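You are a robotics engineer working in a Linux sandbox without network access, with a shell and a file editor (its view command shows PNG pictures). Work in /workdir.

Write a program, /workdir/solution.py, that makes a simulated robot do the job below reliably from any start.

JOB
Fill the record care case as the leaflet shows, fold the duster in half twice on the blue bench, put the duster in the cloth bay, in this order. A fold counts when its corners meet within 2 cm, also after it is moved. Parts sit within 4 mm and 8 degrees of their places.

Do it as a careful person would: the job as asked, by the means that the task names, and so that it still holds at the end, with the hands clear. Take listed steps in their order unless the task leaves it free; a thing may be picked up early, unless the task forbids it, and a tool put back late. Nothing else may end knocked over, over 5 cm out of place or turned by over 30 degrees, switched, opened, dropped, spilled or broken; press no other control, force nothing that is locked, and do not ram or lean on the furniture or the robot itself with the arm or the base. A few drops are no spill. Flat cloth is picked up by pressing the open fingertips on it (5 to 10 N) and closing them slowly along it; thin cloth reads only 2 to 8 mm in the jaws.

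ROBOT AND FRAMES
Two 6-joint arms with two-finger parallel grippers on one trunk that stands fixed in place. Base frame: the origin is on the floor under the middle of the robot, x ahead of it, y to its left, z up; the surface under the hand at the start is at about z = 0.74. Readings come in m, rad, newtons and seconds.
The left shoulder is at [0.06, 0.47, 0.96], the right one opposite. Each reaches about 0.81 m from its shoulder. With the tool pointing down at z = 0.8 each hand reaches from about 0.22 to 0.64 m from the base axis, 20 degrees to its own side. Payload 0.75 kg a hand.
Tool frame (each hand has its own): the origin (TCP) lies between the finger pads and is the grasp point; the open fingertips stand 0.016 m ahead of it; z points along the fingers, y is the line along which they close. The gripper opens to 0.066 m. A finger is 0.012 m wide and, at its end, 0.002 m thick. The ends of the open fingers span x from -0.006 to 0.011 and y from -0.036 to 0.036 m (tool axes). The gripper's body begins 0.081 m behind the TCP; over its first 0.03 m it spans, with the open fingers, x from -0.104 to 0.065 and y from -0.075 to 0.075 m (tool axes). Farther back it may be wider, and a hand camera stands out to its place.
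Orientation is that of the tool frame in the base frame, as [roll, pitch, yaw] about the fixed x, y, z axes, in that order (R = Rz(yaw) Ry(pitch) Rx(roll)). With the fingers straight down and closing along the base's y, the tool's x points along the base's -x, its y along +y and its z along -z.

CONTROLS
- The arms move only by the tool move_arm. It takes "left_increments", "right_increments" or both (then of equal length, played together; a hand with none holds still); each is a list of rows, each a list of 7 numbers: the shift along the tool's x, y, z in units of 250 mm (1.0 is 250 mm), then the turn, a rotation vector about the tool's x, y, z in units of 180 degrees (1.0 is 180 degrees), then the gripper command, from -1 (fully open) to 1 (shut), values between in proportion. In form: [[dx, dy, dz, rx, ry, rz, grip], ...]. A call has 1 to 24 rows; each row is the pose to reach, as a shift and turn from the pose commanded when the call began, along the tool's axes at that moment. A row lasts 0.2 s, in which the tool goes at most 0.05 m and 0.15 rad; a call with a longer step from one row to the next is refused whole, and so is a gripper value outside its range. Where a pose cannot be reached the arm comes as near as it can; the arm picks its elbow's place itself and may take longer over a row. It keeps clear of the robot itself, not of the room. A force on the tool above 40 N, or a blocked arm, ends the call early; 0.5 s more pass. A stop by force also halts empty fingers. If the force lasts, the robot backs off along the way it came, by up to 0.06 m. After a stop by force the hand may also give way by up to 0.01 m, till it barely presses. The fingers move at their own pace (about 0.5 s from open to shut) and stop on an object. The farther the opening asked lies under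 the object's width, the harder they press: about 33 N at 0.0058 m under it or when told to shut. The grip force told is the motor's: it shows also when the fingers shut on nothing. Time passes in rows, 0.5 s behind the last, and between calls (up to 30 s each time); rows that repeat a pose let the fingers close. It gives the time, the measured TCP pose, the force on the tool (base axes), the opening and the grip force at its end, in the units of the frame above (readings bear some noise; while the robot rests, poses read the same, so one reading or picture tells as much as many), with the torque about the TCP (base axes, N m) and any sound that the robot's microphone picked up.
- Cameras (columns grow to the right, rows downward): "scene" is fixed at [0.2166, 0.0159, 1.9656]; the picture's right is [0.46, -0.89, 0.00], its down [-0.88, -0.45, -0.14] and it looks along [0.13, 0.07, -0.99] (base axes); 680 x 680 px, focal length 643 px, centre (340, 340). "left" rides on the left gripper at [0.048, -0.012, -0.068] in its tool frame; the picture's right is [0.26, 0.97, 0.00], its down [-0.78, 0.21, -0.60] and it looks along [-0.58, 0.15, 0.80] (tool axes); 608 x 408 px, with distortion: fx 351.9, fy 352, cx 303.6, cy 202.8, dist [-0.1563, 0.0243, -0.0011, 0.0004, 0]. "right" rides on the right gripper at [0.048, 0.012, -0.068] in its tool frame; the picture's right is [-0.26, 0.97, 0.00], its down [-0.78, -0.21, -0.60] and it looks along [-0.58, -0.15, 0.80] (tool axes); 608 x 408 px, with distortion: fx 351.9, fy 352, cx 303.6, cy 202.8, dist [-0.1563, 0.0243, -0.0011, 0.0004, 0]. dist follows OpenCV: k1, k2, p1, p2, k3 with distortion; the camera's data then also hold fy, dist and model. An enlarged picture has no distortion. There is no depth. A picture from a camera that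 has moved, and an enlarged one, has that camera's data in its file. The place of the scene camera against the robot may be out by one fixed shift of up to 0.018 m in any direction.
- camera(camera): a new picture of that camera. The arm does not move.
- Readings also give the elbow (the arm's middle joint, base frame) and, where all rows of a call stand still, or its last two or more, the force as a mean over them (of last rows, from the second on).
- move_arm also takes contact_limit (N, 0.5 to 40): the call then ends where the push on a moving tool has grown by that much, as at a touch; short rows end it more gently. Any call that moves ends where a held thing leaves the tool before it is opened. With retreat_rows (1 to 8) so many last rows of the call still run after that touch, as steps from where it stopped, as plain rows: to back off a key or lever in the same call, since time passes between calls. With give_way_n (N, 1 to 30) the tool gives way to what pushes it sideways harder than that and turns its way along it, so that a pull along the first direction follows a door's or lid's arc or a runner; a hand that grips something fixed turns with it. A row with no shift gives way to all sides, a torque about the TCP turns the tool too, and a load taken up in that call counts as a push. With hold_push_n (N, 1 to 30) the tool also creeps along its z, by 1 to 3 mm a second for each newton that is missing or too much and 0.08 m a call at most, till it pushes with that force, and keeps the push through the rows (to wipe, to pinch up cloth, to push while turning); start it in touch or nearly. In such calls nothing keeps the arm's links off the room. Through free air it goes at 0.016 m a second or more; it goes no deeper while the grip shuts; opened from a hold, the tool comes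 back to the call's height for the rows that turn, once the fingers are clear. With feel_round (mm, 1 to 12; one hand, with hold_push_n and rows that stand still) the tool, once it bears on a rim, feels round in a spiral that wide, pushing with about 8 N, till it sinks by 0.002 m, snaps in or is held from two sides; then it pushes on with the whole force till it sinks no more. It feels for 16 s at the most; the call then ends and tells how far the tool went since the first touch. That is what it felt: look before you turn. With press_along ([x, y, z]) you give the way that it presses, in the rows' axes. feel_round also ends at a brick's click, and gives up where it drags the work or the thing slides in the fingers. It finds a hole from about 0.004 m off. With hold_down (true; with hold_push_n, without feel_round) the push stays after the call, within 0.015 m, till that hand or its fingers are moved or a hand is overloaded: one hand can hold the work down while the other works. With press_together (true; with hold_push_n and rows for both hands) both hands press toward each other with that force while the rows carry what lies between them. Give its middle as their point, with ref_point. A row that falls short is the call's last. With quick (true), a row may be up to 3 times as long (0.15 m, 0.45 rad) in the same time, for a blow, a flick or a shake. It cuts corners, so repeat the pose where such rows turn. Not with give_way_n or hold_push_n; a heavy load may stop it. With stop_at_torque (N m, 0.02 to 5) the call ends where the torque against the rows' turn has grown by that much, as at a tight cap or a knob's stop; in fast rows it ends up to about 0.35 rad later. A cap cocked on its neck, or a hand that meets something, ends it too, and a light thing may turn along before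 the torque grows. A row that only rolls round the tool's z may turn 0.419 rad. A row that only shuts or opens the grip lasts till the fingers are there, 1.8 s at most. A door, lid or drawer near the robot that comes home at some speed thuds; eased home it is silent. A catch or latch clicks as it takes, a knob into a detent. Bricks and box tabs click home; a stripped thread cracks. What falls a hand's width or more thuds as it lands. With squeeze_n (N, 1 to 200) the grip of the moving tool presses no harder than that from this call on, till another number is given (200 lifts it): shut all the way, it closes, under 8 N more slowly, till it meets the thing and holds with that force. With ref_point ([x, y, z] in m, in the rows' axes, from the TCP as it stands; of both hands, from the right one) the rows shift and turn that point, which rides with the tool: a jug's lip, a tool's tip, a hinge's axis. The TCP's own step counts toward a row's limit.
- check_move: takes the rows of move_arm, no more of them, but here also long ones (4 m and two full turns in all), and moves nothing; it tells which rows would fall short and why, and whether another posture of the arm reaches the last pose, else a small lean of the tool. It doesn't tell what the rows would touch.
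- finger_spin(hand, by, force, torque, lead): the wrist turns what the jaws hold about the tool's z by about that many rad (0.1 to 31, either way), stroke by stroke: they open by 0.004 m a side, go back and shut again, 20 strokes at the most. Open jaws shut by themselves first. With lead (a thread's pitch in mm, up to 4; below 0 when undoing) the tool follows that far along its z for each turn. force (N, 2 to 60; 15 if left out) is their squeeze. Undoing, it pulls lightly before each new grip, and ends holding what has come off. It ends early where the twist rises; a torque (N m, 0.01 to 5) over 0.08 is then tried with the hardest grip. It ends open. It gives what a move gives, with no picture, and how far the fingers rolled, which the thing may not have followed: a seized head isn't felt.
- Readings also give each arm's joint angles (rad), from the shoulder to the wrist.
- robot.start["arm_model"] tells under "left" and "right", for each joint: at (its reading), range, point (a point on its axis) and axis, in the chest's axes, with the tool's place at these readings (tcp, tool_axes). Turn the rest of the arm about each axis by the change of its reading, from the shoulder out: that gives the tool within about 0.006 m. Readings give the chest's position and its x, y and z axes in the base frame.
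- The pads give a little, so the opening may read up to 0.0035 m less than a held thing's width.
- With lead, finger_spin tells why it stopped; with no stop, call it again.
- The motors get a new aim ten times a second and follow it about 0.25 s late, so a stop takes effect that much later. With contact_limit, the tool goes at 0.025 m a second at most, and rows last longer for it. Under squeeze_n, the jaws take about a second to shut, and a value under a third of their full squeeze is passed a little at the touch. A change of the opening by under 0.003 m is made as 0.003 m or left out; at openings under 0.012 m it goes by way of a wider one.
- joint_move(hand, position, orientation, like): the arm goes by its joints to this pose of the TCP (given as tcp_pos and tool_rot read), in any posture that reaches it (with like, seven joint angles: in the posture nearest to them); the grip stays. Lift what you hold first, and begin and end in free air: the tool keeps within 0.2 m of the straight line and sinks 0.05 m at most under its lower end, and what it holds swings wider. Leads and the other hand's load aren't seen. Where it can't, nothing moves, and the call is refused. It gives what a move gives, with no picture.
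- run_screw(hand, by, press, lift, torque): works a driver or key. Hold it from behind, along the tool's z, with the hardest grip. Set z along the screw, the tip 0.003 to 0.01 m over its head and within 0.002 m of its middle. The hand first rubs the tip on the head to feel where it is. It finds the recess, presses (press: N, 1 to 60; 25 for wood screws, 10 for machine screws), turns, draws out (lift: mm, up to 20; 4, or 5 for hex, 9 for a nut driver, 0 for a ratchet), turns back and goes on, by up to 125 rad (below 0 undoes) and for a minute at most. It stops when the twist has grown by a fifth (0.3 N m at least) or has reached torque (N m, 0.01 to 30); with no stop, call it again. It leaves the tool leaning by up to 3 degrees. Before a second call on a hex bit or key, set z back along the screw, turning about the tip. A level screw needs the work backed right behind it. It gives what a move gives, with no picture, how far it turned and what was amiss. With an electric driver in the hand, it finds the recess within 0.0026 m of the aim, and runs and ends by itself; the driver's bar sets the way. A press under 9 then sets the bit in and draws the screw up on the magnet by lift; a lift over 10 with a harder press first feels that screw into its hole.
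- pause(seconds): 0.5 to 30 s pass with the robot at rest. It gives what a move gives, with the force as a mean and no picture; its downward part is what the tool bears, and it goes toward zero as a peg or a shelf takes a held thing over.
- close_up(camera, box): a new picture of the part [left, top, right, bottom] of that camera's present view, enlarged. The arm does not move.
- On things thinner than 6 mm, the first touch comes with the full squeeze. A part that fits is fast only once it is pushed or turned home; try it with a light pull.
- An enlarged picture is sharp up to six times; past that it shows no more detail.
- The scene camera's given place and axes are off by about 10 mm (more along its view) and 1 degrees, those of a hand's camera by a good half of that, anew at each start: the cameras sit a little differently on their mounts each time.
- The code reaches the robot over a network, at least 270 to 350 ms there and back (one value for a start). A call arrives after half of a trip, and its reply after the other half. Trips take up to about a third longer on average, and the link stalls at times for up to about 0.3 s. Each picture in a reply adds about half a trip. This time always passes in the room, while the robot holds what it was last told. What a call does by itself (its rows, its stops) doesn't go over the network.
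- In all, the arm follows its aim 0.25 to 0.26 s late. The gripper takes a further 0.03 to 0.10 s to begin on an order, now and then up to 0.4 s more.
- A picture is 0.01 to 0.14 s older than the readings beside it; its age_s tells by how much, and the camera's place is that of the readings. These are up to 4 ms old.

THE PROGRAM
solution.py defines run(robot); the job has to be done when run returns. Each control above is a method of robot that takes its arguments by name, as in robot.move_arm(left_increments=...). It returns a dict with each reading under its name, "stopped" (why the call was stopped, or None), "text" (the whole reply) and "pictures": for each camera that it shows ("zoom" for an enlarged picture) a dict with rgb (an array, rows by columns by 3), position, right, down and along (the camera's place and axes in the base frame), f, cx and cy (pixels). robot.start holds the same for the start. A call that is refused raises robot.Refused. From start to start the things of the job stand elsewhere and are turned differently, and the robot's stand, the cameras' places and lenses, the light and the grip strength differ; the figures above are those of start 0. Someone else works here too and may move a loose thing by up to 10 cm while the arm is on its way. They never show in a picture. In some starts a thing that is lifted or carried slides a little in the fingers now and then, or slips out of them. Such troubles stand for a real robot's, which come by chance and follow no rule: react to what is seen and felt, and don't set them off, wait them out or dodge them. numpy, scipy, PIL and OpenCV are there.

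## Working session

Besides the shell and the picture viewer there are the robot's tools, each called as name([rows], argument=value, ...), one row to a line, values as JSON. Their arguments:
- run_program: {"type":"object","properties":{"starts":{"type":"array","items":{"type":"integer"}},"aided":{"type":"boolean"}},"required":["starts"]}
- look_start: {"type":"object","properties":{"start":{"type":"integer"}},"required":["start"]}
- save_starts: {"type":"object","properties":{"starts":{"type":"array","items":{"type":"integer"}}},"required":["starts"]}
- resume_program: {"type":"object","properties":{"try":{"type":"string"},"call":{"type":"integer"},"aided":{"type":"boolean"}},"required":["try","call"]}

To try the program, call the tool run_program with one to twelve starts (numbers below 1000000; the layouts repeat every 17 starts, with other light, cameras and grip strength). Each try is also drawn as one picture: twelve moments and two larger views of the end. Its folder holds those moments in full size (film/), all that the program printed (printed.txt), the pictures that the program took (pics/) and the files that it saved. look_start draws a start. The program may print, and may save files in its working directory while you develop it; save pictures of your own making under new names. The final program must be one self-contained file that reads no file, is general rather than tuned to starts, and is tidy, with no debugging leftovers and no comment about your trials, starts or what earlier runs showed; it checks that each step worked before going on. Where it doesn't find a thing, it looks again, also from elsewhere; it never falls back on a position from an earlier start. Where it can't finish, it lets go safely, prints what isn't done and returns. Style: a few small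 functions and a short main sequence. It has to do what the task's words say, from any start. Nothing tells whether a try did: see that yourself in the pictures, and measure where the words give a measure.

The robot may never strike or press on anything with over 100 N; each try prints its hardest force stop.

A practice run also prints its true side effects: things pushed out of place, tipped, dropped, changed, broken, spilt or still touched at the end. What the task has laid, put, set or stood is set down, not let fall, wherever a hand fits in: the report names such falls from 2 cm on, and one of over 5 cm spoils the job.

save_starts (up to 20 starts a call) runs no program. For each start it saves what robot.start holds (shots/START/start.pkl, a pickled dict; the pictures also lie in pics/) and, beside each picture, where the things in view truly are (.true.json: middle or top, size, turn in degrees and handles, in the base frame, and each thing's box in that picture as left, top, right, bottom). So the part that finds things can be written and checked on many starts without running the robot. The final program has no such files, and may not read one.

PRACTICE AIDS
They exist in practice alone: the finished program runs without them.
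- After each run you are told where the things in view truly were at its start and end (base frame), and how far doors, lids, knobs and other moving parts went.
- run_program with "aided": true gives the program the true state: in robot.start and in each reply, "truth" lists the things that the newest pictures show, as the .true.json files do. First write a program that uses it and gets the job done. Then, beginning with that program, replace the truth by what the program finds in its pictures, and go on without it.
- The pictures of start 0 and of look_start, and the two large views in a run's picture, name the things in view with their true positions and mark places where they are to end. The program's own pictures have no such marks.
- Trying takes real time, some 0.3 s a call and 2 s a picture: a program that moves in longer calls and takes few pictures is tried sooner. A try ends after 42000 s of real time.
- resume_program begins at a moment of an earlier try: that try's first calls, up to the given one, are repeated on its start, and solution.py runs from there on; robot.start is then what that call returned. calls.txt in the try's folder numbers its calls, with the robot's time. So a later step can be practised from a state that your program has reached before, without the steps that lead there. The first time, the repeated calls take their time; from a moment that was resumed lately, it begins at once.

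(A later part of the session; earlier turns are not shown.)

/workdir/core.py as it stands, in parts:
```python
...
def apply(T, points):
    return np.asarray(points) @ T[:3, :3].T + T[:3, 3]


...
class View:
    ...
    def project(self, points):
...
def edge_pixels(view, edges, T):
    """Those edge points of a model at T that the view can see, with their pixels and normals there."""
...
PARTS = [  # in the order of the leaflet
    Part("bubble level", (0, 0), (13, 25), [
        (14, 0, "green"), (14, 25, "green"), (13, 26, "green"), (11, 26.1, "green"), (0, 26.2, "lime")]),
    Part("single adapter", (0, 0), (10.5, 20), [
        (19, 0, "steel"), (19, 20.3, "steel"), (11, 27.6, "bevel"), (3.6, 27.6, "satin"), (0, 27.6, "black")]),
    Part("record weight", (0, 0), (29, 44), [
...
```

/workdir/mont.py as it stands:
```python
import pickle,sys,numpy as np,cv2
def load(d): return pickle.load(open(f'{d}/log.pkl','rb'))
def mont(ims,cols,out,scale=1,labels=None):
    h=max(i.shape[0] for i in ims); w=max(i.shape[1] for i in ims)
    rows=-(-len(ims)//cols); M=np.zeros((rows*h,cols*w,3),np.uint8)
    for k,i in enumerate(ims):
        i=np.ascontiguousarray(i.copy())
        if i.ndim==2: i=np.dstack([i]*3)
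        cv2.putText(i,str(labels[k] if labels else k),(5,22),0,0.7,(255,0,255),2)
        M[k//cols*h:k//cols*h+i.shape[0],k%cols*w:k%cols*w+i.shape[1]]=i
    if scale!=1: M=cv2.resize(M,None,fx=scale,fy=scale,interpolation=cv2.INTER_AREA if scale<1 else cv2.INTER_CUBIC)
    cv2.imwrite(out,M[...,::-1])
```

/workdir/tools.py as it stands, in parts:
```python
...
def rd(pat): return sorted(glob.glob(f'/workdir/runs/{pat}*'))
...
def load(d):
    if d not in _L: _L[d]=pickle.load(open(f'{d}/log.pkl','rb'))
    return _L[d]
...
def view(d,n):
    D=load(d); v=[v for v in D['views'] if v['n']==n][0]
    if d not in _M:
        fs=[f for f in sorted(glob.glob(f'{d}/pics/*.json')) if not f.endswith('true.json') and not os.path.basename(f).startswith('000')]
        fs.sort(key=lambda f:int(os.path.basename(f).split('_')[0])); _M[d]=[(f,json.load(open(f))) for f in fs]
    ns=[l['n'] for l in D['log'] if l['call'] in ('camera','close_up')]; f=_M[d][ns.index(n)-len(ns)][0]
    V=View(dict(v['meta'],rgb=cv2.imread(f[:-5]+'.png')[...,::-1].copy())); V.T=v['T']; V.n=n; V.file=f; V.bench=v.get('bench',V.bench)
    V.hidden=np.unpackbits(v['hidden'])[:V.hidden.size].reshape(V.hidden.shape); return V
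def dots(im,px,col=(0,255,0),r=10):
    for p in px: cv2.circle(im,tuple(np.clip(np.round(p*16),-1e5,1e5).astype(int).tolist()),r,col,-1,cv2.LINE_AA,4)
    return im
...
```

```bash
cd /workdir && cat src/60_cloth.py
```

```text
# ---------------------------------------------------------------- seeing the duster

SIDE = 0.2995
QUARTER_TURN = np.pi / 2
Patch = namedtuple("Patch", "area border")  # points all over the duster, and along its edge where that is not hidden


def yellow_patch(view, middle, half, faint=0.5):
    """The duster as the view shows it within half of a point, with what its sheen makes faint; None if it does not."""
    cell = half / 280
    ticks = np.arange(-half, half, cell)
    points = lift(grid(middle[0] + ticks, middle[1] + ticks), middle[2]).reshape(len(ticks), len(ticks), 3)
    pixels = view.project(points)
    yellow, known = -view.tints(pixels)[..., 1], view.shows(pixels)
    _, labels = cv2.connectedComponents(cv2.morphologyEx(((yellow > faint) & known).astype(np.uint8), cv2.MORPH_OPEN, np.ones((3, 3))))
    area = ((np.bincount(labels.ravel(), (yellow > 0.8).ravel()) * cell ** 2 > 0.002)[labels] & (labels > 0)).astype(np.uint8)
    if not area.any():
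        return None
    cv2.drawContours(area, cv2.findContours(area, cv2.RETR_EXTERNAL, cv2.CHAIN_APPROX_NONE)[0], -1, 1, -1)
    edge = cv2.morphologyEx(area, cv2.MORPH_GRADIENT, cv2.getStructuringElement(cv2.MORPH_CROSS, (3, 3)))
    return Patch(points[area > 0], points[edge & cv2.erode(known.astype(np.uint8), np.ones((7, 7)), borderValue=0) > 0])


def beside_case(scene, view):
    """The view with the case and its parts blanked out."""
    view = without(view, scene.places)
    hide(view, apply(scene.case, grid((-1, 1), (-1, 1), (0, 1)) * (*CASE, RIM)))
    return view


def four_corners(patch):
    """Corners of the straight sides that fit a patch, leftward round from the near right; None if a side is hidden."""
    corners = cv2.boxPoints(cv2.minAreaRect(patch.area[:, :2].astype(np.float32))).astype(float)
    around = corners - corners.mean(0)
    corners, points = corners[np.argsort(np.arctan2(around[:, 1], around[:, 0]))], patch.border[:, :2]
    for width in (0.025, 0.012, 0.006):
        lines = []
        for start, end in zip(corners, np.roll(corners, -1, 0)):
            along, length = unit(end - start), np.linalg.norm(end - start)
            s, d = ((points - start) @ [[along[0], -along[1]], [along[1], along[0]]]).T
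            side = (np.abs(d) < width) & (s > width) & (s < length - width)
            if side.sum() < 40 or np.ptp(s[side]) < 0.4 * length:
                return None
            dx, dy, x, y = cv2.fitLine(points[side].astype(np.float32) * 1000, cv2.DIST_HUBER, 0, 0.01, 0.001).ravel()
            lines.append(np.cross((x / 1000, y / 1000, 1), (dx, dy, 0)))
        crossings = np.cross(np.roll(lines, 1, 0), lines)
        corners = crossings[:, :2] / crossings[:, 2:]
    return lift(corners, BENCH)


def overlook(arm, point, distance, turn):
    """A pose from which the hand camera sees a point between the fingertips, from as nearly above as it can."""
    mount = MOUNTS[arm.side][:3, 3]
    sight = unit(PAD - mount)
    for tilt in np.arange(-0.25, 0.9, 0.05):
        turned = tool((0, 0, 0), bearing(point - arm.foot[:3, 3]) + turn, tilt)
        T = pose(point - apply(turned, mount + distance * sight)) @ turned
        if arm.reaches(T) and arm.joints(T)[2] > 0.7:
            return T
    raise Unfinished("the %s hand has no view of the duster" % arm.side)


def find_duster(scene):
    """The duster in a new picture of the fixed camera."""
    view = View(scene.robot.camera(camera="scene")["pictures"]["scene"])
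    view.T = scene.whole.T
    return yellow_patch(beside_case(scene, view), scene.case[:3, 3] + (0.1, 0.3, 0), 0.55)


def see_duster(scene, arm):
    """Its corners as this hand's camera sees them, looking from other sides where that is needed."""
    patch, arm.grip = find_duster(scene), OPEN
    for turn in (0, 0.7, -0.7, 1.4, -1.4):
        area = patch.area if patch else apply(scene.case, lift(grid((-0.1, 0.2), (0.2, 0.6)), 0))
        middle, size = (area.min(0) + area.max(0)) / 2, np.ptp(area, axis=0).max()
        travel(scene, arm, overlook(arm, middle, 0.25 + 0.75 * size, turn))
        patch = yellow_patch(beside_case(scene, arm.look()), middle, 0.6 * size + 0.08)
        corners = patch and four_corners(patch)
        if corners is not None:
            park(scene, arm)
            return corners
    raise Unfinished("the duster's outline was not found")


def spans(corners):
    """Its two lengths away from the robot and its two lengths across."""
    return np.linalg.norm(corners[[[1, 2], [3, 2]]] - corners[[[0, 3], [0, 1]]], axis=-1)


def edge_touch(corners, side, inset):
    """The touch inside the middle of a side, heading inward; the sides are right, far, left and near."""
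    start, end = corners[side], corners[(side + 1) % 4]
    inward = np.cross((0, 0, 1), unit(end - start))
    return np.r_[(start + end) / 2 + inset * inward, bearing(inward), 0, 0]


# ---------------------------------------------------------------- handling cloth
# A touch is where the fingertips are, their heading, and how they lean ahead and to the left (as tangents).

def touch_at(frame, x, y, z, yaw, ahead=0, left=0):
    return np.r_[apply(frame, (x, y, z)), heading(frame) + yaw, ahead, left]


def touching(touch):
    """The tool pose for a touch."""
    ahead, left = flat(0, 0, 0, touch[3])[:3, :2].T
    z = unit(touch[4] * ahead + touch[5] * left - (0, 0, 1))
    y, T = unit(left - z * (left @ z)), np.eye(4)
    T[:3, :3] = np.c_[np.cross(y, z), y, z]
    return raised(pose(touch[:3]) @ T, 0.0085 * abs(T[2, 0])) @ pose(-PAD)


def present_touch(arm, near):
    """The touch of a hand as it stands, with its heading counted near to this angle."""
    T = arm.T
    yaw = bearing(T[:3, 1] - T[:3, 2] * T[2, 1] / T[2, 2]) - QUARTER_TURN
    lean = apply(flat(0, 0, 0, -yaw), T[:3, 2] / -T[2, 2])[:2]
    return np.r_[apply(raised(T, -0.0085 * abs(T[2, 0])), PAD), near + (yaw - near + np.pi) % (2 * np.pi) - np.pi, lean]


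def reaching(arm, touch, level):
    """That pose, leaning farther where the arm's reach needs it; level turns the hand so that it need not roll."""
    out = unit(apply(flat(0, 0, 0, -touch[3]), touch[:3] - arm.foot[:3, 3])[:2])
    against = min(out @ unit(touch[4:]), 0) * min(np.linalg.norm(touch[4:]) / 0.3, 1)
    more = (np.arctan(out[1] / out[0]), np.sign(out[0]), 0) if level else (0, *unit(out - against * unit(touch[4:])))
    for lean in np.tan(np.arange(0, 1.25, 0.01)):
        T = touching(touch + lean * np.r_[0, 0, 0, more])
        if arm.joints(T)[2] > 0.7 and arm.joints(T)[1] < 1.15:
            return T
    raise Unfinished("the duster is out of the %s hand's reach" % arm.side)


def joint_paths(routes, step, level=False):
    """Each arm's way along its route of touches, all in step."""
    legs = [np.linalg.norm(np.diff(route, axis=0) * np.repeat([1, 0.15], 3), axis=1) for route in routes.values()]
    marks = np.r_[0, np.cumsum(np.max(legs, axis=0))]
    ticks = np.linspace(0, marks[-1], int(marks[-1] / step) + 2)[1:]
    between = {arm: np.transpose([np.interp(ticks, marks, column) for column in np.transpose(route)]) for arm, route in routes.items()}
    return {arm: [arm.joints(reaching(arm, touch, level)) for touch in touches] for arm, touches in between.items()}


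def pushing(aim, push):
    """The joint aim with as much on top as makes the soft joints press straight down by push newtons."""
    levers = [forward(aim)[2, 3] - forward(aim + step)[2, 3] for step in 1e-4 * np.eye(6)]
    return aim + push * GIVE * levers / 1e-4


def press(scene, touches, opening, push):
    """Press the open fingertips on the cloth; gives the joint aims that keep them so."""
    poses, aims = {arm: reaching(arm, touch, True) for arm, touch in touches.items()}, {}
    if any(hand_room(scene, T, opening, None) < 0.001 for T in poses.values()):
        raise Unfinished("there is no room for the hand at the duster")
    for arm, T in poses.items():
        arm.grip = opening
        travel(scene, arm, raised(T, 0.04))
        down = arm.leads([arm.joints(raised(T, height)) for height in np.linspace(0.036, 0, 13)], False)
        aims[arm] = down + [pushing(down[-1], push * share) for share in (0.5, 1, 1, 1)]
    play(aims)
    return {arm: rows[-1] for arm, rows in aims.items()}


def set_jaws(aims, opening):
    """Take the jaws to this opening at these aims. Cloth that shifts in them can end a call early."""
    for arm in aims:
        arm.grip = opening
    for _ in range(2):
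        with suppress(Retry):
            return play({arm: [aim] for arm, aim in aims.items()})


def holds_cloth(arm):
    return arm.grip == 0 and arm.opening > 0.0008


def carry(routes, step=0.015):
    """Take the pinched cloth from where the hands are along their routes."""
    paths = joint_paths({arm: [present_touch(arm, route[0][3]), *route] for arm, route in routes.items()}, step)
    for _ in range(4):
        try:
            play({arm: arm.leads(path, True) for arm, path in paths.items()})
            paths = None
        except Retry:
            done = sum(np.linalg.norm(np.array(path) - arm.q, axis=1) for arm, path in paths.items()).argmin()
            paths = {arm: path[done:] for arm, path in paths.items()}
        if not all(map(holds_cloth, routes)):
            raise Retry("the duster is not in the jaws")
        if not paths:
            return
    raise Retry("an arm is held up")


def pinch(scene, touches, opening, push, creep=0):
    """Press on the cloth, shut the jaws slowly along it while the touches creep by so much, and lift the tips clear."""
    aims = press(scene, touches, opening, push)
    ways = {arm: arm.joints(reaching(arm, touch + creep, True)) - arm.joints(reaching(arm, touch, True)) for arm, touch in touches.items()}
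    for share in [*np.linspace(0.1, 1, 10), 1]:
        set_jaws({arm: aim + share * ways[arm] for arm, aim in aims.items()}, opening * (1 - share))
    carry({arm: [present_touch(arm, touch[3]) + (0, 0, 0.01, 0, 0, 0)] for arm, touch in touches.items()}, 0.004)


def release(scene, arms):
    """Open the jaws slowly where they are, and take the hands away."""
    aims = {arm: backward(inv(arm.shoulder) @ arm.aim) for arm in arms if arm.grip == 0}
    for opening in (0.008, 0.014, 0.02):
        set_jaws(aims, opening)
    for arm in arms:
        arm.move(raised(arm.T, 0.04), step=0.006)
    for arm in arms:
        park(scene, arm)


def slide(scene, arm, start, goal):
    """Pull the cloth over the bench under the open fingertips."""
    press(scene, {arm: start}, OPEN, 5)
    path = [arm.q] + joint_paths({arm: [start, goal]}, 0.008, True)[arm]
    ways = np.clip(np.diff(path, axis=0) / 0.0012, -1, 1)
    ways[:, 1] = 1
    aims = [pushing(arm.lead(q, way), 5) for q, way in zip(path[1:], ways)]
    play({arm: aims + aims[-1:]})
    release(scene, [arm])


# ---------------------------------------------------------------- folding the duster
# Both hands pinch the ends of the fold line and lift it, so that the halves hang side by side. They are laid down
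# trailing, as a layer that is pushed keeps a wave; the second time they are drawn up over the bench's edge.
# The routes are the right hand's touches: in the folding frame for the folds, in the case's frame into the bay.

SPREAD = np.array([0.17, 0.19])  # the middle of the duster before it is folded
FIRST_FOLD = [
    (0.14, 0.065, 0.16, 1.27, 0.5, 0), (0.108, 0.095, 0.16, 0.97, 0.5, 0), (0.073, 0.145, 0.16, 0.67, 0.5, 0),
    (0.03, 0.213, 0.147, 0.3, 0.4, 0.1), (0.032, 0.173, 0.125, 0.23, 0.3, 0.1), (0.035, 0.129, 0.095, 0.15, 0.2, 0.1),
    (0.037, 0.092, 0.06, 0.08, 0.1, 0.1), (0.04, 0.063, 0.025, 0.03, 0.1, 0.1), (0.04, 0.043, 0.004, 0, 0.1, 0.1)]
SECOND_FOLD = [
    (-0.03, 0.061, 0.15, QUARTER_TURN, 0.5, 0.2), (-0.03, 0.061, 0.04, QUARTER_TURN, 0.5, 0.4),
    (0.02, 0.061, 0.012, QUARTER_TURN, 0.5, 0.3), (0.15, 0.061, 0.005, QUARTER_TURN, 0.5, 0.3)]
INTO_BAY = [
    (0.04, 0.222, 0.052, 0.75, 0.3, 0.3), (0.076, 0.16, 0.052, 0.44, 0.3, 0.3), (0.073, 0.095, 0.036, 0, 0.3, 0.2),
    (0.035, 0.05, 0.02, -0.35, 0.3, 0.2), (-0.052, 0.028, 0.014, -0.62, 0.3, 0.2)]


def folding_frame(scene, left, right):
    """A frame on the bench's near edge, between the arms and clear of the case's left wall."""
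    leftmost = apply(scene.case, lift(outline(CASE, 0, 0.01)[0], 0))[:, 1].max()
    return flat(scene.edge, max(leftmost, (left.foot + right.foot)[1, 3] / 2 + 0.02), BENCH)


def next_pull(frame, corners):
    """The pull by one side that the open duster needs to lie flat and square where both hands reach it, if any."""
    slack, off = SIDE - spans(corners).min(1), SPREAD - apply(inv(frame), corners.mean(0))[:2]
    askew = abs(edge_touch(corners, 0, 0)[3] - QUARTER_TURN)
    if slack.max() < 0.011 and np.abs(off).max() < 0.015 and askew < 0.08:
        return None
    axis = slack.argmax() if slack.max() > 0.011 else np.abs(off).argmax()
    outward = np.eye(2)[axis] * np.sign(off[axis])
    start = edge_touch(corners, int(np.round(bearing(outward) / QUARTER_TURN) + 1) % 4, 0.04)
    goal = touch_at(frame, *SPREAD + (SIDE / 2 - 0.04) * outward, 0, bearing(-outward))
    goal[:2] += outward * max(slack[axis] + 0.005 - (goal - start)[:2] @ outward, 0)
    for touch in (start, goal):
        touch[3] = (touch[3] + 0.75 * np.pi) % np.pi - 0.75 * np.pi
    return start, goal


def fold(scene, left, right, corners, route, leans, inset, opening, push):
    """Fold the duster along the line from the middle of its right side to the middle of its left side."""
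    touches = {right: edge_touch(see_duster(scene, right), 0, inset), left: edge_touch(corners, 2, 0.012)}
    touches[left][3] = touches[right][3]
    touches[right][4], touches[left][4] = leans
    pinch(scene, touches, opening, push)
    lifted = {arm: present_touch(arm, QUARTER_TURN) + (0, 0, 0.15, 0, 0, 0) for arm in touches}
    carry({arm: [touch] for arm, touch in lifted.items()})
    for arm, touch in lifted.items():
        arm.trim = arm.trim + arm.joints(reaching(arm, touch, False)) - arm.q
    width = np.linalg.norm((lifted[left] - lifted[right])[:2]) + 0.004
    route = [touch_at(folding_frame(scene, left, right), *touch) for touch in route]
    carry({right: route, left: [touch + (width * np.cos(touch[3]), width * np.sin(touch[3]), 0, 0, leans[1] - touch[4], 0) for touch in route]})
    release(scene, [left, right])


def corner_tip(scene, arm, guess, inward):
    """Where a corner's tip is, from two close views, as it may stand up."""
    crossings, points = [], []
    for turn in (-0.6, 0.4):
        travel(scene, arm, overlook(arm, guess + 0.01 * inward, 0.18, turn))
        view = arm.look()
        patch = yellow_patch(beside_case(scene, view), guess + 0.03 * inward, 0.07)
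        if patch is None:
            raise Retry("the duster's corner is not where it was")
        depths = patch.area @ inward
        points.append(patch.area[depths < depths.min() + 0.001].mean(0))
        ray = unit(points[-1] - view.T[:3, 3])
        crossings.append(np.eye(3) - np.outer(ray, ray))
    return np.r_[np.linalg.solve(sum(crossings), sum(map(np.dot, crossings, points)))[:2], BENCH]


def stow(scene, arm):
    """Take the closed corner, where all layers join, and draw the duster in a curve over the wall into the bay.
    One finger holds the layers down; the other, a little lower, sweeps the corner up against it."""
    corners = see_duster(scene, arm)
    inward = unit(corners[3] - corners[1])
    ahead, tip = np.cross(inward, (0, 0, 1)), corner_tip(scene, arm, corners[1], inward)
    touch = np.r_[tip + 0.013 * inward + 0.007 * ahead, bearing(ahead), 0.2, 0.05]
    pinch(scene, {arm: touch}, 0.03, 20, np.r_[0.017 * inward, 0, 0, 0.07])
    carry({arm: [touch_at(scene.case, *touch) for touch in INTO_BAY]}, 0.01)
    release(scene, [arm])


def in_bay(scene, arm):
    """Whether the hand's camera shows the duster inside the bay, no larger than a neat quarter."""
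    middle = apply(scene.case, (*BAY[0], FLOOR + 0.004))
    arm.grip = OPEN
    travel(scene, arm, overlook(arm, middle + (0, 0.03, 0), 0.42, 0))
    patch = yellow_patch(without(arm.look(), scene.places), middle, 0.2, faint=0.65)
    park(scene, arm)
    if patch is None:
        return False
    size = cv2.minAreaRect(patch.area[:, :2].astype(np.float32))[1]
    return within(BAY, apply(inv(scene.case), patch.area)).min() > -0.006 and max(size) < SIDE / 2 + 0.02


def fold_and_stow(scene, left, right):
    """Look at the duster and take the next step with it, till it lies folded in the bay."""
    for _ in range(20):
        try:
            corners = see_duster(scene, left)
            length, width = spans(corners).mean(1)
            if width < 0.7 * SIDE and length < 0.7 * SIDE:
                stow(scene, right)
                break
            if width < 0.7 * SIDE:
                fold(scene, left, right, corners, SECOND_FOLD, (0.5, -0.25), 0.007, 0.045, 25)
            elif pull := next_pull(folding_frame(scene, left, right), corners):
                slide(scene, left, *pull)
            else:
                fold(scene, left, right, corners, FIRST_FOLD, (0.45, 0), 0.012, 0.04, 14)
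        except Retry:
            release(scene, [left, right])
    if not in_bay(scene, right):
        raise Unfinished("the duster does not lie folded in its bay")
```

```bash
cd /workdir && cat dev.py tr.py trc.py e41.py e44.py build.sh sc.sh fl.sh nt.sh sm.sh
```

```text
# ======== development harness (not part of the final program)
import pickle, time, traceback, sys
LOG=[]; NOTE=open('notes.txt','w')
np.set_printoptions(precision=4,suppress=True,linewidth=200)
CLOCK=[0.0,0]
def note(*a): print('[%d %.0f]'%(CLOCK[1],CLOCK[0]),*a,file=NOTE,flush=True)
class Spy:
    def __init__(s,robot): s._r=robot; s.start=robot.start; s.Refused=robot.Refused; s.truth=robot.start.get('truth')
    def __getattr__(s,name):
        f=getattr(s._r,name)
        def call(**kw):
            r=f(**kw); CLOCK[1]+=1; CLOCK[0]=r.get('clock',CLOCK[0]); s.last=r
            if r.get('truth'): s.truth=list({t['name']:t for t in (s.truth or [])+r['truth']}.values())
            LOG.append(dict(n=CLOCK[1],call=name,kw=kw,r={k:v for k,v in r.items() if k!='pictures'}))
            extra=[l for l in r['text'].split('\n') if not l.startswith(('clock','left_','right_','chest','taken')) and 'joints allow' not in l and 'times; it' not in l and 'stops so far' not in l]
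            if r['stopped'] or extra: note('REPLY',name,*([r['stopped']] if r['stopped'] else extra))
            return r
        return call
VIEWS=[]
_vi=View.__init__
def _vinit(s,pic): _vi(s,pic); s.n=CLOCK[1]; VIEWS.append(s); s.meta={k:v for k,v in pic.items() if k!='rgb'}
View.__init__=_vinit
KEEP={}
def thing(robot,name): return [t for t in robot.truth if t['name']==name][0]
def harness(main):
    def run(robot):
        t0=time.process_time(); spy=Spy(robot)
        try: main(spy)
        except Exception: note(traceback.format_exc()); print(traceback.format_exc().splitlines()[-1][:150])
        finally:
            note('cpu',time.process_time()-t0)
            pickle.dump(dict(log=LOG,keep=KEEP,start={k:v for k,v in robot.start.items() if k!='pictures'},views=[dict(n=v.n,T=v.T,bench=v.bench,meta=v.meta,hidden=np.packbits(v.hidden)) for v in VIEWS]),open('log.pkl','wb'))
    return run
import os, hashlib
def setup(robot,sides=('left','right')):
    """park, find the case, calibrate (cached between dev runs)"""
    arms={s:Arm(robot,s) for s in ('left','right')}
    for a in arms.values(): a.jump(a.parking())
    S=Scene(robot); KEEP['case']=S.case; note('case',S.case[:3,3],heading(S.case))
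    for s in sides:
        a=arms[s]; calibrate(a,S.case); a.swing(a.parking()); KEEP[s+'_bench']=a.bench
        note(s,np.degrees(a.errors[:6]),a.errors[6:9]*1000,np.degrees(a.errors[9:12]),a.errors[12:15]*1000,np.degrees(a.errors[15:])); KEEP[s]=a.errors
    return S,arms['left'],arms['right']
def room(robot,S):
    """true base frame -> room frame"""
    c=thing(robot,'cloth bay'); return S.case@inv(flat(*c['top'][:2],BENCH,np.radians(c['yaw']+90))@pose((0,-0.084,0)))
def resumed(robot,pat):
    """arms and scene of an earlier try"""
    import glob
    D=pickle.load(open(sorted(glob.glob('/workdir/runs/%s*'%pat))[0]+'/log.pkl','rb')); now=robot.start
    robot.start={**D['start'],**now}; arms=[Arm(robot,s) for s in ('left','right')]
    for a in arms: a.bench=KEEP[a.side+'_bench']=D['keep'].get(a.side+'_bench'); a.errors=KEEP[a.side]=D['keep'].get(a.side,np.zeros(18)); a.grip=0 if now[a.side+'_gripper_force']>5 else min(a.opening,OPEN)
    S=Scene.__new__(Scene); S.robot=robot; S.places={}; S.case=KEEP['case']=D['keep']['case']; v=D['views'][0]
    S.whole=View(dict(v['meta'],rgb=np.zeros((680,680,3),np.uint8))); VIEWS.pop(); S.whole.T=v['T']; KEEP['resumed']=pat; S.edge=S.case[0,3]-0.148
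    for a in arms:
        last=[l for l in D['log'] if l['r'].get('clock')==now['clock']]
        a.aim=a.shoulder@forward(a.lead(a.q,0))
    return S,*arms

# tracing wrappers
def short(p): return ''.join(w[0] for w in p.name.split())
def mm(v): return (np.asarray(v)*1000).round(1)
def wrap(name,after=None,before=None,owner=None):
    f=getattr(owner,name) if owner else globals()[name]
    def g(*a,**k):
        if before: before(*a,**k)
        r=f(*a,**k)
        if after: after(r,*a,**k)
        return r
    if owner: setattr(owner,name,g)
    else: globals()[name]=g
FITS=KEEP.setdefault('fits',[]); LAST={}
def terr(a,p,T):
    if not a.robot.last.get('truth'): return ''
    t=[t for t in a.robot.last['truth'] if t['name']==p.name]
    if not t: return 'nt'
    if 'W' not in LAST: LAST['W']=KEEP['case']@inv(flat(0.4,-0.355 if thing(a.robot,'blue bench')['top'][1]<0 else -0.155,BENCH))
    c=apply(LAST['W'],t[0]['centre']); e=apply(T,p.middle)-c; y=yaw_tool(a); KEEP.setdefault('truth',[]).append((CLOCK[1],p.name,c,t[0],a.T)); return 'TRUE-ERR',mm(apply(flat(0,0,0,-y),e)).tolist()
def yaw_tool(a): u=np.cross(a.T[:3,1],(0,0,1)); return np.arctan2(u[1],u[0])
def tiltof(T): return np.degrees(np.arccos(np.clip(abs(T[2,2]),0,1))).round(1)
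wrap('plan_move',lambda r,S,arms,p: note('PLAN',short(r.part),r.put.__name__,r.grasp.arm.side,'cost %.2f'%r.cost,'tilt',tiltof(r.grasp.T),'at',mm(S.places[r.part][:2,3]),'to',mm(r.goal[:3,3]),'q',np.degrees(r.grasp.arm.joints(r.goal@inv(r.grasp.held))).round()))
def _fp(r,v,p,T,*a,**k):
    LAST['m']=max(r[1],LAST.get('m',0)) if LAST.get('n')==v.n else r[1]; LAST['n']=v.n
wrap('fit_part',_fp)
wrap('see_part',lambda r,S,a,p,g: (FITS.append((LAST['n'],p.name,r)),note(' see_part',mm((r-g)[:3,3]),'m %.2f'%LAST['m'],*terr(a,p,r))))
wrap('see_held',lambda r,v,a,p,h: (FITS.append((v.n,p.name,a.T@r)),note(' held',mm((a.T@r-a.T@h)[:3,3]),'tilt',tiltof(a.T@r),'m %.2f'%LAST['m'],'open',a.opening,*terr(a,p,a.T@r),'prior',*terr(a,p,a.T@h)[1:])))
wrap('fit_case',lambda r,*a,**k: LAST.update(share=r[1]))
wrap('see_case',lambda r,S,v,g,pl: (FITS.append((v.n,'case',r)),note(' case',mm(apply(r,(0,-0.1,0))-apply(g,(0,-0.1,0))),'tilt',tiltof(r),'share %.2f'%LAST['share'])))
wrap('move',lambda r,a,*g,**k: note('  move',mm((a.T-g[-1])[:3,3]),'z',mm(a.T[2,3]-BENCH),'F',a.force),owner=Arm)
wrap('stay',lambda r,a,g,**k: note('  jaws',mm(g[-1]),mm(a.opening)),owner=Arm)
def _sv(r,S,arms):
    KEEP.setdefault('places',{})[[v.n for v in VIEWS if v.meta['f']>700][-1]]=(S.case,{p.name:T for p,T in S.places.items()})
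    note('SURVEY',[(short(p),mm((inv(S.pocket(p))@S.places[p])[:2,3]).tolist()) for p in PARTS if support(S.case,S.places[p][:3,3])>BENCH],'case',mm(S.case[:2,3]),np.degrees(heading(S.case)).round(1))
wrap('survey',_sv)

wrap('withdraw',before=lambda S,a,p,h: note('RETRY',short(p),repr(sys.exc_info()[1])[:110],'open',a.opening,traceback.extract_tb(sys.exc_info()[2])[1].name if sys.exc_info()[2] else ''))
wrap('lower',lambda r,a,s,g,*k,**kw: note('  lower',mm(r),'z',mm(a.T[2,3]-BENCH),'F',a.force),owner=Arm)
wrap('sink',lambda r,*a: note('SINK',r))

# tracing wrappers for the cloth
def mm(v): return (np.asarray(v)*1000).round(1)
def mi(v): return str((np.asarray(v)*1000).round().astype(int).tolist()).replace(' ','')
def wrap(name,after=None,before=None,owner=None):
    f=getattr(owner,name) if owner else globals()[name]
    def g(*a,**k):
        if before: before(*a,**k)
        r=f(*a,**k)
        if after: after(r,*a,**k)
        return r
    if owner: setattr(owner,name,g)
    else: globals()[name]=g
def truth_corners(robot,S): return apply(room(robot,S),np.array(thing(robot,'duster')['own_corners']))
def tcorners(S,label='',half=0.26,at=(0.02,0.26,0)):
    robot=S.robot; v=S.zoom(apply(S.case,at),half)
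    if not robot.truth: return
    t=thing(robot,'duster'); c=truth_corners(robot,S); KEEP.setdefault('corners',{})[v.n]=c
    d=np.linalg.norm(c[:,None]-c,axis=-1)*1000
    note('TRUE',label,mi(apply(inv(S.case),c)),'d',d[np.triu_indices(4,1)].round().astype(int),'top',t['top_z']); return c
def variant(n):
    f='/workdir/cache/variant'; k=int(open(f).read()) if os.path.exists(f) else 0; open(f,'w').write(str(k+1)); note('VARIANT',k%n); return k%n
def packed(robot,pat,jump=True):
    S,L,R=resumed(robot,pat); S.places={p:S.pocket(p) for p in PARTS}; S.leaflet=None
    if jump:
        L.jump(L.parking()); R.jump(R.parking()); S.find_leaflet(S.zoom(apply(S.case,(0.15,0,0)),0.38))
    return S,L,R
def _sd(r,S,a):
    extra=''
    if S.robot.truth:
        c=truth_corners(S.robot,S); d=np.linalg.norm(c[:,None,:2]-r[:,:2],axis=-1); extra='off '+mi(c[:,:2]-r[d.argmin(1),:2])
    note('see',a.side[0],mi(apply(inv(S.case),r)[:,:2]),'spans',mi(spans(r)),extra)
wrap('see_duster',_sd)
wrap('release',lambda r,S,arms: tcorners(S,'released'))
wrap('pinch',lambda r,S,t,o,p,c=0: note('pinched',[(a.side[0],mm(a.opening).item()) for a in t]))
wrap('press',lambda r,S,t,o,p: note('pressed',[(a.side[0],mi(present_touch(a,0)[:3]-t[a][:3]),'roll',round(a.T[2,1],3),'lean',present_touch(a,0)[4].round(2).item(),a.force[2].round().item()) for a in t]))
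wrap('slide',before=lambda S,a,s,g: note('slide',mi(apply(inv(S.case),s[:3])),s[3].round(2),'->',mi(apply(inv(S.case),g[:3])),g[3].round(2)))
wrap('in_bay',lambda r,S,a: (tcorners(S,'END',0.16,(0,0.06,0)),note('IN_BAY',r)))
wrap('release',before=lambda S,arms: sys.exc_info()[1] and note('RETRY cloth',repr(sys.exc_info()[1])[:100],[a.opening for a in arms]))
def which(robot):
    """the run whose log holds the moment that is resumed"""
    import glob
    I=pickle.load(open('/workdir/cache/index.pkl','rb')); I.pop('done'); r=robot.start
    K=np.array([np.r_[k[0]/1000,k[1],k[2]] for k in I]); return list(I.values())[np.linalg.norm(K-np.r_[r['clock']/1000,r['left_tcp_pos'],r['right_tcp_pos']],axis=1).argmin()]
def tips(S,*arms): return [mi(apply(inv(S.case),present_touch(a,0)[:3])) for a in arms]
SC=[]
wrap('fold_and_stow',before=lambda S,L,R: SC.append(S))
def _carry(r,routes,*a):
    S=SC and SC[-1]
    if S and S.robot.truth and len(routes)==2 and min(a.T[2,3] for a in routes)>BENCH+0.1:
        S.robot.camera(camera='scene'); note('LIFTED',*tips(S,*routes),mi(apply(inv(S.case),truth_corners(S.robot,S))))
wrap('carry',_carry)
wrap('corner_tip',lambda r,S,a,g,i: note('tip',mi(r-g)))
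def _pj(r,S,t,o,p,c=0): [S.robot.close_up(camera=a.side,box=[200,0,500,225]) for a in t]
wrap('pinch',_pj)
def main(robot):
    S,L,R=setup(robot); pack(S,[L,R]); note('PACKED'); fold_and_stow(S,L,R); note('DONE')
run=harness(main)
def main(robot):
    S,L,R=packed(robot,which(robot)); note('PACKED'); fold_and_stow(S,L,R); note('DONE')
run=harness(main)
#!/bin/bash
# build.sh [experiment.py] : src -> solution.py (with the harness if an experiment is named)
cd /workdir; python3 idx.py; cat src/*.py > core.py
if [ -n "$1" ]; then cat core.py dev.py "$@" > solution.py; else cp core.py solution.py; fi
python3 -m py_compile solution.py
#!/bin/bash
# sc.sh RUN : cloth summary
for d in /workdir/runs/$1*; do echo "== $(basename $d) packing: $(grep -c PLAN $d/notes.txt) moves, $(grep -c 'SINK False' $d/notes.txt) misses, retries: $(grep 'RETRY' $d/notes.txt | grep -v 'RETRY cloth' | sed -E 's/.*RETRY //; s/Retry\(//; s/ open.*//' | cut -c1-50 | tr '\n' ';')"
sed -n '/PACKED/,$p' $d/notes.txt | grep -E "^\[.*(PACKED|slide|pinched|TRUE|RETRY|REPLY|IN_BAY|DONE)" | grep -v "left the tool" | awk '/slide/{s=1; printf "slide; "; next} /TRUE/&&s{s=0; next} {print}' | sed -E "s/^\[([0-9]+) [0-9]+\]/\1/; s/TRUE (released|END) .* d /\1 /; s/[(),']//g; s/  +/ /g" | cut -c1-100 | tr '\n' ';'; echo; grep -E "Error|\.Unfinished|\.Retry" $d/notes.txt | cut -c1-150; done
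#!/bin/bash
# fl.sh COUNT [regex]: terse cloth lines of the newest runs
for d in $(ls -d /workdir/runs/* | tail -${1:-1}); do echo "== $(basename $d)"; grep -E "${2:-VARIANT|aim|pressed|pinched|LIFTED|TRUE (rel|END)|RETRY|Error|\.Unfinished|\.Retry|REPLY}" $d/notes.txt | grep -v "left the tool\|^  " | sed -E "s/np.float64//g; s/[()']//g; s/, / /g; s/^\[([0-9]+) [0-9]+\]/\1/; s/  +/ /g" | cut -c1-${W:-150}; done
#!/bin/bash
# nt.sh [count] [pattern] : notes of the newest runs
for d in $(ls -d /workdir/runs/* | tail -${1:-1}); do echo == $(basename $d); grep -v "left the tool\|cpu\|^  \|Traceback" $d/notes.txt | grep -E "${2:-.}" | sed 's/np.float64//g' | cut -c1-${W:-170}; done
#!/bin/bash
# sm.sh RUN : short summary of every start of a run
for d in /workdir/runs/$1*; do echo "== $(basename $d)"; grep -E "PLAN|SINK False|RETRY|REPLY|Error|\.Unfinished|\.Retry|END|cpu" $d/notes.txt | grep -v "REPLY.*None \['stops" | sed -E 's/ q \[.*//; s/ at \[.*//; s/ cost / /; s/PLAN //; s/ tilt / t/; s/right/R/; s/left/L/; s/^\[([0-9]+) [0-9]+\]/\1/; s/Retry\(//; s/ insert / /; s/.*SINK False/x SINK/' | cut -c1-110 | awk '{k=$2 $3 $4; if (k !~ /RETRY/) k=$2 $3; c[k]++; if (c[k]<=4 || $2=="SINK") printf "%s; ", ($2=="SINK"?"x":$0)}' ; echo; done
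```

```bash
cd /workdir && grep -E "SURVEY|PLAN|RETRY|Unfinished" runs/126_start63/notes.txt | cut -c1-260 | tail -8; sed -n '/PLAN rb/,$p' runs/126_start63/notes.txt | cut -c1-200 | head -40; cat ov.py; cat tools.py; cat pk.py
```

```text
[112 296] PLAN ssp insert right cost 0.68 tilt 10.3 at [ 640.7 -308.1] to [ 339.9 -306.   746. ] q [ 25.  19. 129.  17.  32. -82.]
[128 340] SURVEY [('bl', [-0.8, 0.4]), ('sa', [-0.7, -0.6]), ('rw', [0.1, -0.4]), ('ssp', [0.8, -1.0])] case [ 406.5 -152.3] -0.2
[128 340] PLAN rb set_down left cost 1.62 tilt 27.5 at [579.3  75.7] to [406.8 -68.3 746. ] q [-58.  54.  63.  -1.  35.   3.]
[144 388] SURVEY [('bl', [-0.8, 0.3]), ('sa', [-0.7, -0.6]), ('rw', [0.0, -0.4]), ('ssp', [0.9, -1.0]), ('rb', [157.6, -66.5])] case [ 406.5 -152.3] -0.2
[144 388] PLAN rb insert right cost 0.44 tilt 0.0 at [407.3 -64.7] to [ 340.2 -222.   746. ] q [ 42.  26. 114.  -2.  43. -48.]
[171 457] SURVEY [('bl', [-0.8, 0.3]), ('sa', [-0.6, -0.7]), ('rw', [0.2, -0.5]), ('ssp', [1.0, -1.1]), ('rb', [3.5, 2.7])] case [ 406.5 -152.3] -0.2
    raise Unfinished("the %s is out of reach" % part.name)
<run_path>.Unfinished: the record brush is out of reach
[128 340] PLAN rb set_down left cost 1.62 tilt 27.5 at [579.3  75.7] to [406.8 -68.3 746. ] q [-58.  54.  63.  -1.  35.   3.]
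[131 349]  see_part [-0.1 -1.1  0.5] m 1.42 TRUE-ERR [1.0, 0.7, 0.3]
[132 352]   lower [-0.1 -1.   3.2] z 54.0 F [-1.4  0.8 -0.2]
[133 355]   lower [ 0.1 -0.7 -1. ] z 49.8 F [ 9.9 -4.7 -0.6]
[134 358]   lower [0.7 0.3 1.4] z 28.7 F [-11.4   6.4   0. ]
[135 364]   jaws 0 31.1
[137 369]  held [ 1.9 -0.4  1.1] tilt 1.6 m 1.00 open 0.0311 TRUE-ERR [2.4, -0.2, -0.2] prior [1.5, -1.4, -1.4]
[138 373]   lower [0.9 1.  2.1] z 35.1 F [ 0.9 -0.4 -1.8]
[140 376]   jaws 38.0 38.0
[141 379]   move [ 2.  -1.3  5.5] z 75.9 F [ 0.  -0.9 -0.6]
[144 388] SURVEY [('bl', [-0.8, 0.3]), ('sa', [-0.7, -0.6]), ('rw', [0.0, -0.4]), ('ssp', [0.9, -1.0]), ('rb', [157.6, -66.5])] case [ 406.5 -152.3] -0.2
[144 388] PLAN rb insert right cost 0.44 tilt 0.0 at [407.3 -64.7] to [ 340.2 -222.   746. ] q [ 42.  26. 114.  -2.  43. -48.]
[147 397]  see_part [-0.7 -0.5  0.3] m 1.61 TRUE-ERR [0.0, 0.5, 0.1]
[148 400]   lower [-1.   0.9 -3.4] z 51.6 F [-4.9 -3.8 -2.5]
[149 402]   lower [ 0.2 -0.1  3.3] z 58.4 F [-1.9 -2.8 -2.6]
[150 405]   lower [1.3 1.6 3.7] z 58.8 F [ 5.4  5.5 -0.1]
[151 408]   lower [-0.9  0.  -0.9] z 34.1 F [ 7.3  8.  -0.1]
[152 410]   jaws 0 30.9
[154 415]  held [-1.1 -0.2  1.1] tilt 0.3 m 1.42 open 0.0309 TRUE-ERR [-0.4, 0.1, 0.3] prior [-0.2, -0.9, -0.8]
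[154 415]  case [0. 0. 0.] tilt 0.0 share 0.99
[155 418]   lower [-0.4 -0.1 -0.8] z 48.1 F [ 0.4  0.  -2.8]
[156 421]   lower [-0.7 -0.9  0.4] z 49.3 F [-2.4 -1.7 -0.8]
[157 424]   lower [2.6 2.1 0.9] z 49.8 F [ 0.8  0.  -2.6]
[158 427]   lower [-0.3 -0.   5.9] z 45.3 F [-3.5 -1.  11.5]
[158 427] SINK False
[159 429]   move [ 0.2 -1.3  0.6] z 57.4 F [-0.7 -1.1 -1.6]
[160 429]  held [-0.3 -0.1  0.3] tilt 1.0 m 1.42 open 0.0311 TRUE-ERR [-0.4, -0.5, 0.3] prior [-0.3, -0.5, -0.0]
[160 429]  case [0. 0. 0.] tilt 0.0 share 0.99
[161 432]   lower [-0.   0.6 -0.3] z 48.3 F [ 6.4  4.7 -2.5]
[162 435]   lower [-1.9 -1.5 -2.4] z 46.2 F [ 2.4  2.  -2.4]
[163 438]   lower [1.1 1.2 1.2] z 49.8 F [ 5.9  4.8 -2.7]
[164 441]   lower [-0.3 -0.3  0.3] z 39.4 F [-3.5 -1.6 -1.7]
[165 443]   lower [-0.2 -0.7  0.9] z 35.8 F [2.4 3.  3.1]
[165 443] SINK True
[167 447]   jaws 38.0 38.0
[168 449]   move [-1.5 -1.1  2.8] z 74.0 F [-2.2 -2.2 -2.2]
[171 457] SURVEY [('bl', [-0.8, 0.3]), ('sa', [-0.6, -0.7]), ('rw', [0.2, -0.5]), ('ssp', [1.0, -1.1]), ('rb', [3.5, 2.7])] case [ 406.5 -152.3] -0.2
[171 457] Traceback (most recent call last):
  File "solution.py", line 1582, in run
    try: main(spy)
# ov.py RUN n,n,n [cols] : views with the fits made in them
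from tools import *
import sys
P={p.name:p for p in PARTS}; ims=[]; lab=[]
for arg in sys.argv[1:]:
    pat,ns=arg.split(':'); d=rd(pat)[0]; D=load(d)
    for n in eval(ns+','):
        n=min(v['n'] for v in D['views'] if v['n']>=n); V=view(d,n); im=overlay(V,lambda e:(np.zeros((1,3)),np.ones((1,3))),np.eye(4))
        for m,name,T in D['keep'].get('fits',[]):
            if m==n: im=overlay(V,case_edges if name=='case' else P[name].edges,T,im,(0,255,0) if name!='case' else (255,0,255),r=14)
        ims.append(im[::-1,::-1] if im.shape[0]==408 else cv2.resize(im,(408,408),interpolation=cv2.INTER_AREA)); lab.append(n)
mont(ims,3 if len(ims)>4 else 2,'v/a.png',labels=lab,scale=0.8 if len(ims)>4 else 1)
import pickle,glob,json,cv2,numpy as np,os
from mont import mont
from core import *
np.set_printoptions(precision=4,suppress=True,linewidth=200)
def rd(pat): return sorted(glob.glob(f'/workdir/runs/{pat}*'))
_L={}
def load(d):
    if d not in _L: _L[d]=pickle.load(open(f'{d}/log.pkl','rb'))
    return _L[d]
_M={}
def view(d,n):
    D=load(d); v=[v for v in D['views'] if v['n']==n][0]
    if d not in _M:
        fs=[f for f in sorted(glob.glob(f'{d}/pics/*.json')) if not f.endswith('true.json') and not os.path.basename(f).startswith('000')]
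        fs.sort(key=lambda f:int(os.path.basename(f).split('_')[0])); _M[d]=[(f,json.load(open(f))) for f in fs]
    ns=[l['n'] for l in D['log'] if l['call'] in ('camera','close_up')]; f=_M[d][ns.index(n)-len(ns)][0]
    V=View(dict(v['meta'],rgb=cv2.imread(f[:-5]+'.png')[...,::-1].copy())); V.T=v['T']; V.n=n; V.file=f; V.bench=v.get('bench',V.bench)
    V.hidden=np.unpackbits(v['hidden'])[:V.hidden.size].reshape(V.hidden.shape); return V
def dots(im,px,col=(0,255,0),r=10):
    for p in px: cv2.circle(im,tuple(np.clip(np.round(p*16),-1e5,1e5).astype(int).tolist()),r,col,-1,cv2.LINE_AA,4)
    return im
def overlay(v,edges,T,im=None,col=(0,255,0),r=10):
    im=np.ascontiguousarray(v.rgb.copy()) if im is None else im
    cs,_=cv2.findContours(v.hidden,0,1); cv2.drawContours(im,cs,-1,(255,0,0),1)
    return dots(im,edge_pixels(v,edges,T)[1],col,r)
class _R:
    def __init__(s,D): s.start=D['start']
def arms_of(d):
    D=load(d); src=load(rd(D['keep']['resumed'])[0]) if 'resumed' in D['keep'] else D
    r=_R(src); r.start={**src['start'],**D['start']}; A=[Arm(r,s) for s in ('left','right')]
    for a in A: a.errors=D['keep'].get(a.side,np.zeros(18))
    return A
def skeleton(a,q):
    """told-frame points with radii"""
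    T=a.shoulder@forward(q); up=a.shoulder@pose(turn=(0,0,q[0]))@pose(turn=(0,q[1]+CRANK,0))@pose((0,0,UPPER)); wr=apply(T,(0,0,-HAND))
    link=np.vstack([np.linspace(up[:3,3],wr,12),np.linspace(wr,apply(T,(0,0,-0.11)),5)])
    box=np.vstack([grid(np.linspace(-0.105,-0.04,4),np.linspace(-0.04,0.04,4),(-0.085,-0.13)),grid(np.linspace(-0.03,0.034,3),np.linspace(-0.075,0.075,7),(-0.065,-0.1)),grid([0.067],(-0.025,0.025),(-0.066,-0.1))])
    return np.vstack([link,apply(T,box)]),np.r_[np.full(len(link),0.035),np.zeros(len(box))]
def apart(L,qL,R,qR):
    (a,ra),(b,rb)=skeleton(L,qL),skeleton(R,qR); return (np.linalg.norm(a[:,None]-b,axis=-1)-ra[:,None]-rb).min()

def scene_at(d,n):
    """the scene as surveyed from the last zoom up to call n"""
    D=load(d); S=Scene.__new__(Scene); S.case=D['keep']['case']; S.places={}; S.whole=view(d,D['views'][0]['n'])
    if 'places' in D['keep']:
        k=max(k for k in D['keep']['places'] if k<=n); S.case,pl=D['keep']['places'][k]; S.places={p:pl[p.name] for p in PARTS if p.name in pl}; V=view(d,k)
    else:
        V=view(d,[v['n'] for v in D['views'] if v['n']<=n and v['meta']['f']>700][-1]); S.leaflet=None; S.find_leaflet(V); S.find_parts(V,PARTS)
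    S.find_leaflet(V); S.find_bare(V); return S,V
# pk.py cols height run:n,n ... : montage of the pictures of calls n (harness numbering)
import sys
from tools import *
ims=[];lab=[];H=int(sys.argv[2])
for a in sys.argv[3:]:
    r,ns=a.split(':'); d=rd(r)[-1]; D=load(d); allv=[v['n'] for v in D['views']]
    calls=[l['n'] for l in D['log'] if l['call'] in ('camera','close_up')]
    fs=sorted([f for f in glob.glob(d+'/pics/*.png') if not os.path.basename(f).startswith('000')],key=lambda f:int(os.path.basename(f).split('_')[0]))
    for n in ns.split(','):
        sel=[c for c in calls if int(n.split('-')[0])<=c<=int(n.split('-')[-1])] if '-' in n else [max(c for c in calls if c<=int(n))]
        for c in sel:
            im=cv2.imread(fs[calls.index(c)-len(calls)])[...,::-1]; ims.append(cv2.resize(im,(H*im.shape[1]//im.shape[0],H),interpolation=cv2.INTER_AREA)); lab.append('%s:%d'%(r[:3],c))
mont(ims,int(sys.argv[1]),'v/a.png',labels=lab,scale=1)
```

```bash
cd /workdir && cat > t40.py <<'E'
from tools import *
import sys
ims=[];lab=[]
for r,n in [a.split(':') for a in sys.argv[1:]]:
    d=rd(r)[0]; D=load(d); k=max(k for k in D['keep']['places'] if k<=int(n)); case,pl=D['keep']['places'][k]; V=view(d,k)
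    im=V.rgb.copy(); im=cv2.resize(im,None,fx=3,fy=3,interpolation=cv2.INTER_CUBIC)
    for p in PARTS:
        if p.name in pl: dots(im,edge_pixels(V,p.edges,pl[p.name])[1]*3+1,(0,255,0),r=10)
    c=(V.project(apply(case,(0,-0.1,0.02)))*3).astype(int); h=300
    ims.append(im[max(c[1]-h,0):c[1]+h,max(c[0]-h,0):c[0]+h]); lab.append(r)
mont(ims,2,'v/a.png',labels=lab,scale=1)
E
python3 t40.py 126_start63:171 091_start1:400; ls runs/126_start63; grep -E "SURVEY" runs/091_start1/notes.txt | tail -1
```

```text
calls.txt
film
film.png
log.pkl
notes.txt
pics
printed.txt
solution.py
[169 454] SURVEY [('bl', [0.5, -0.8]), ('sa', [-0.1, -1.3]), ('rw', [-0.4, 0.6]), ('ssp', [-0.2, 1.4]), ('rb', [-2.3, 3.2])] case [ 388.4 -150.6] -0.3
```

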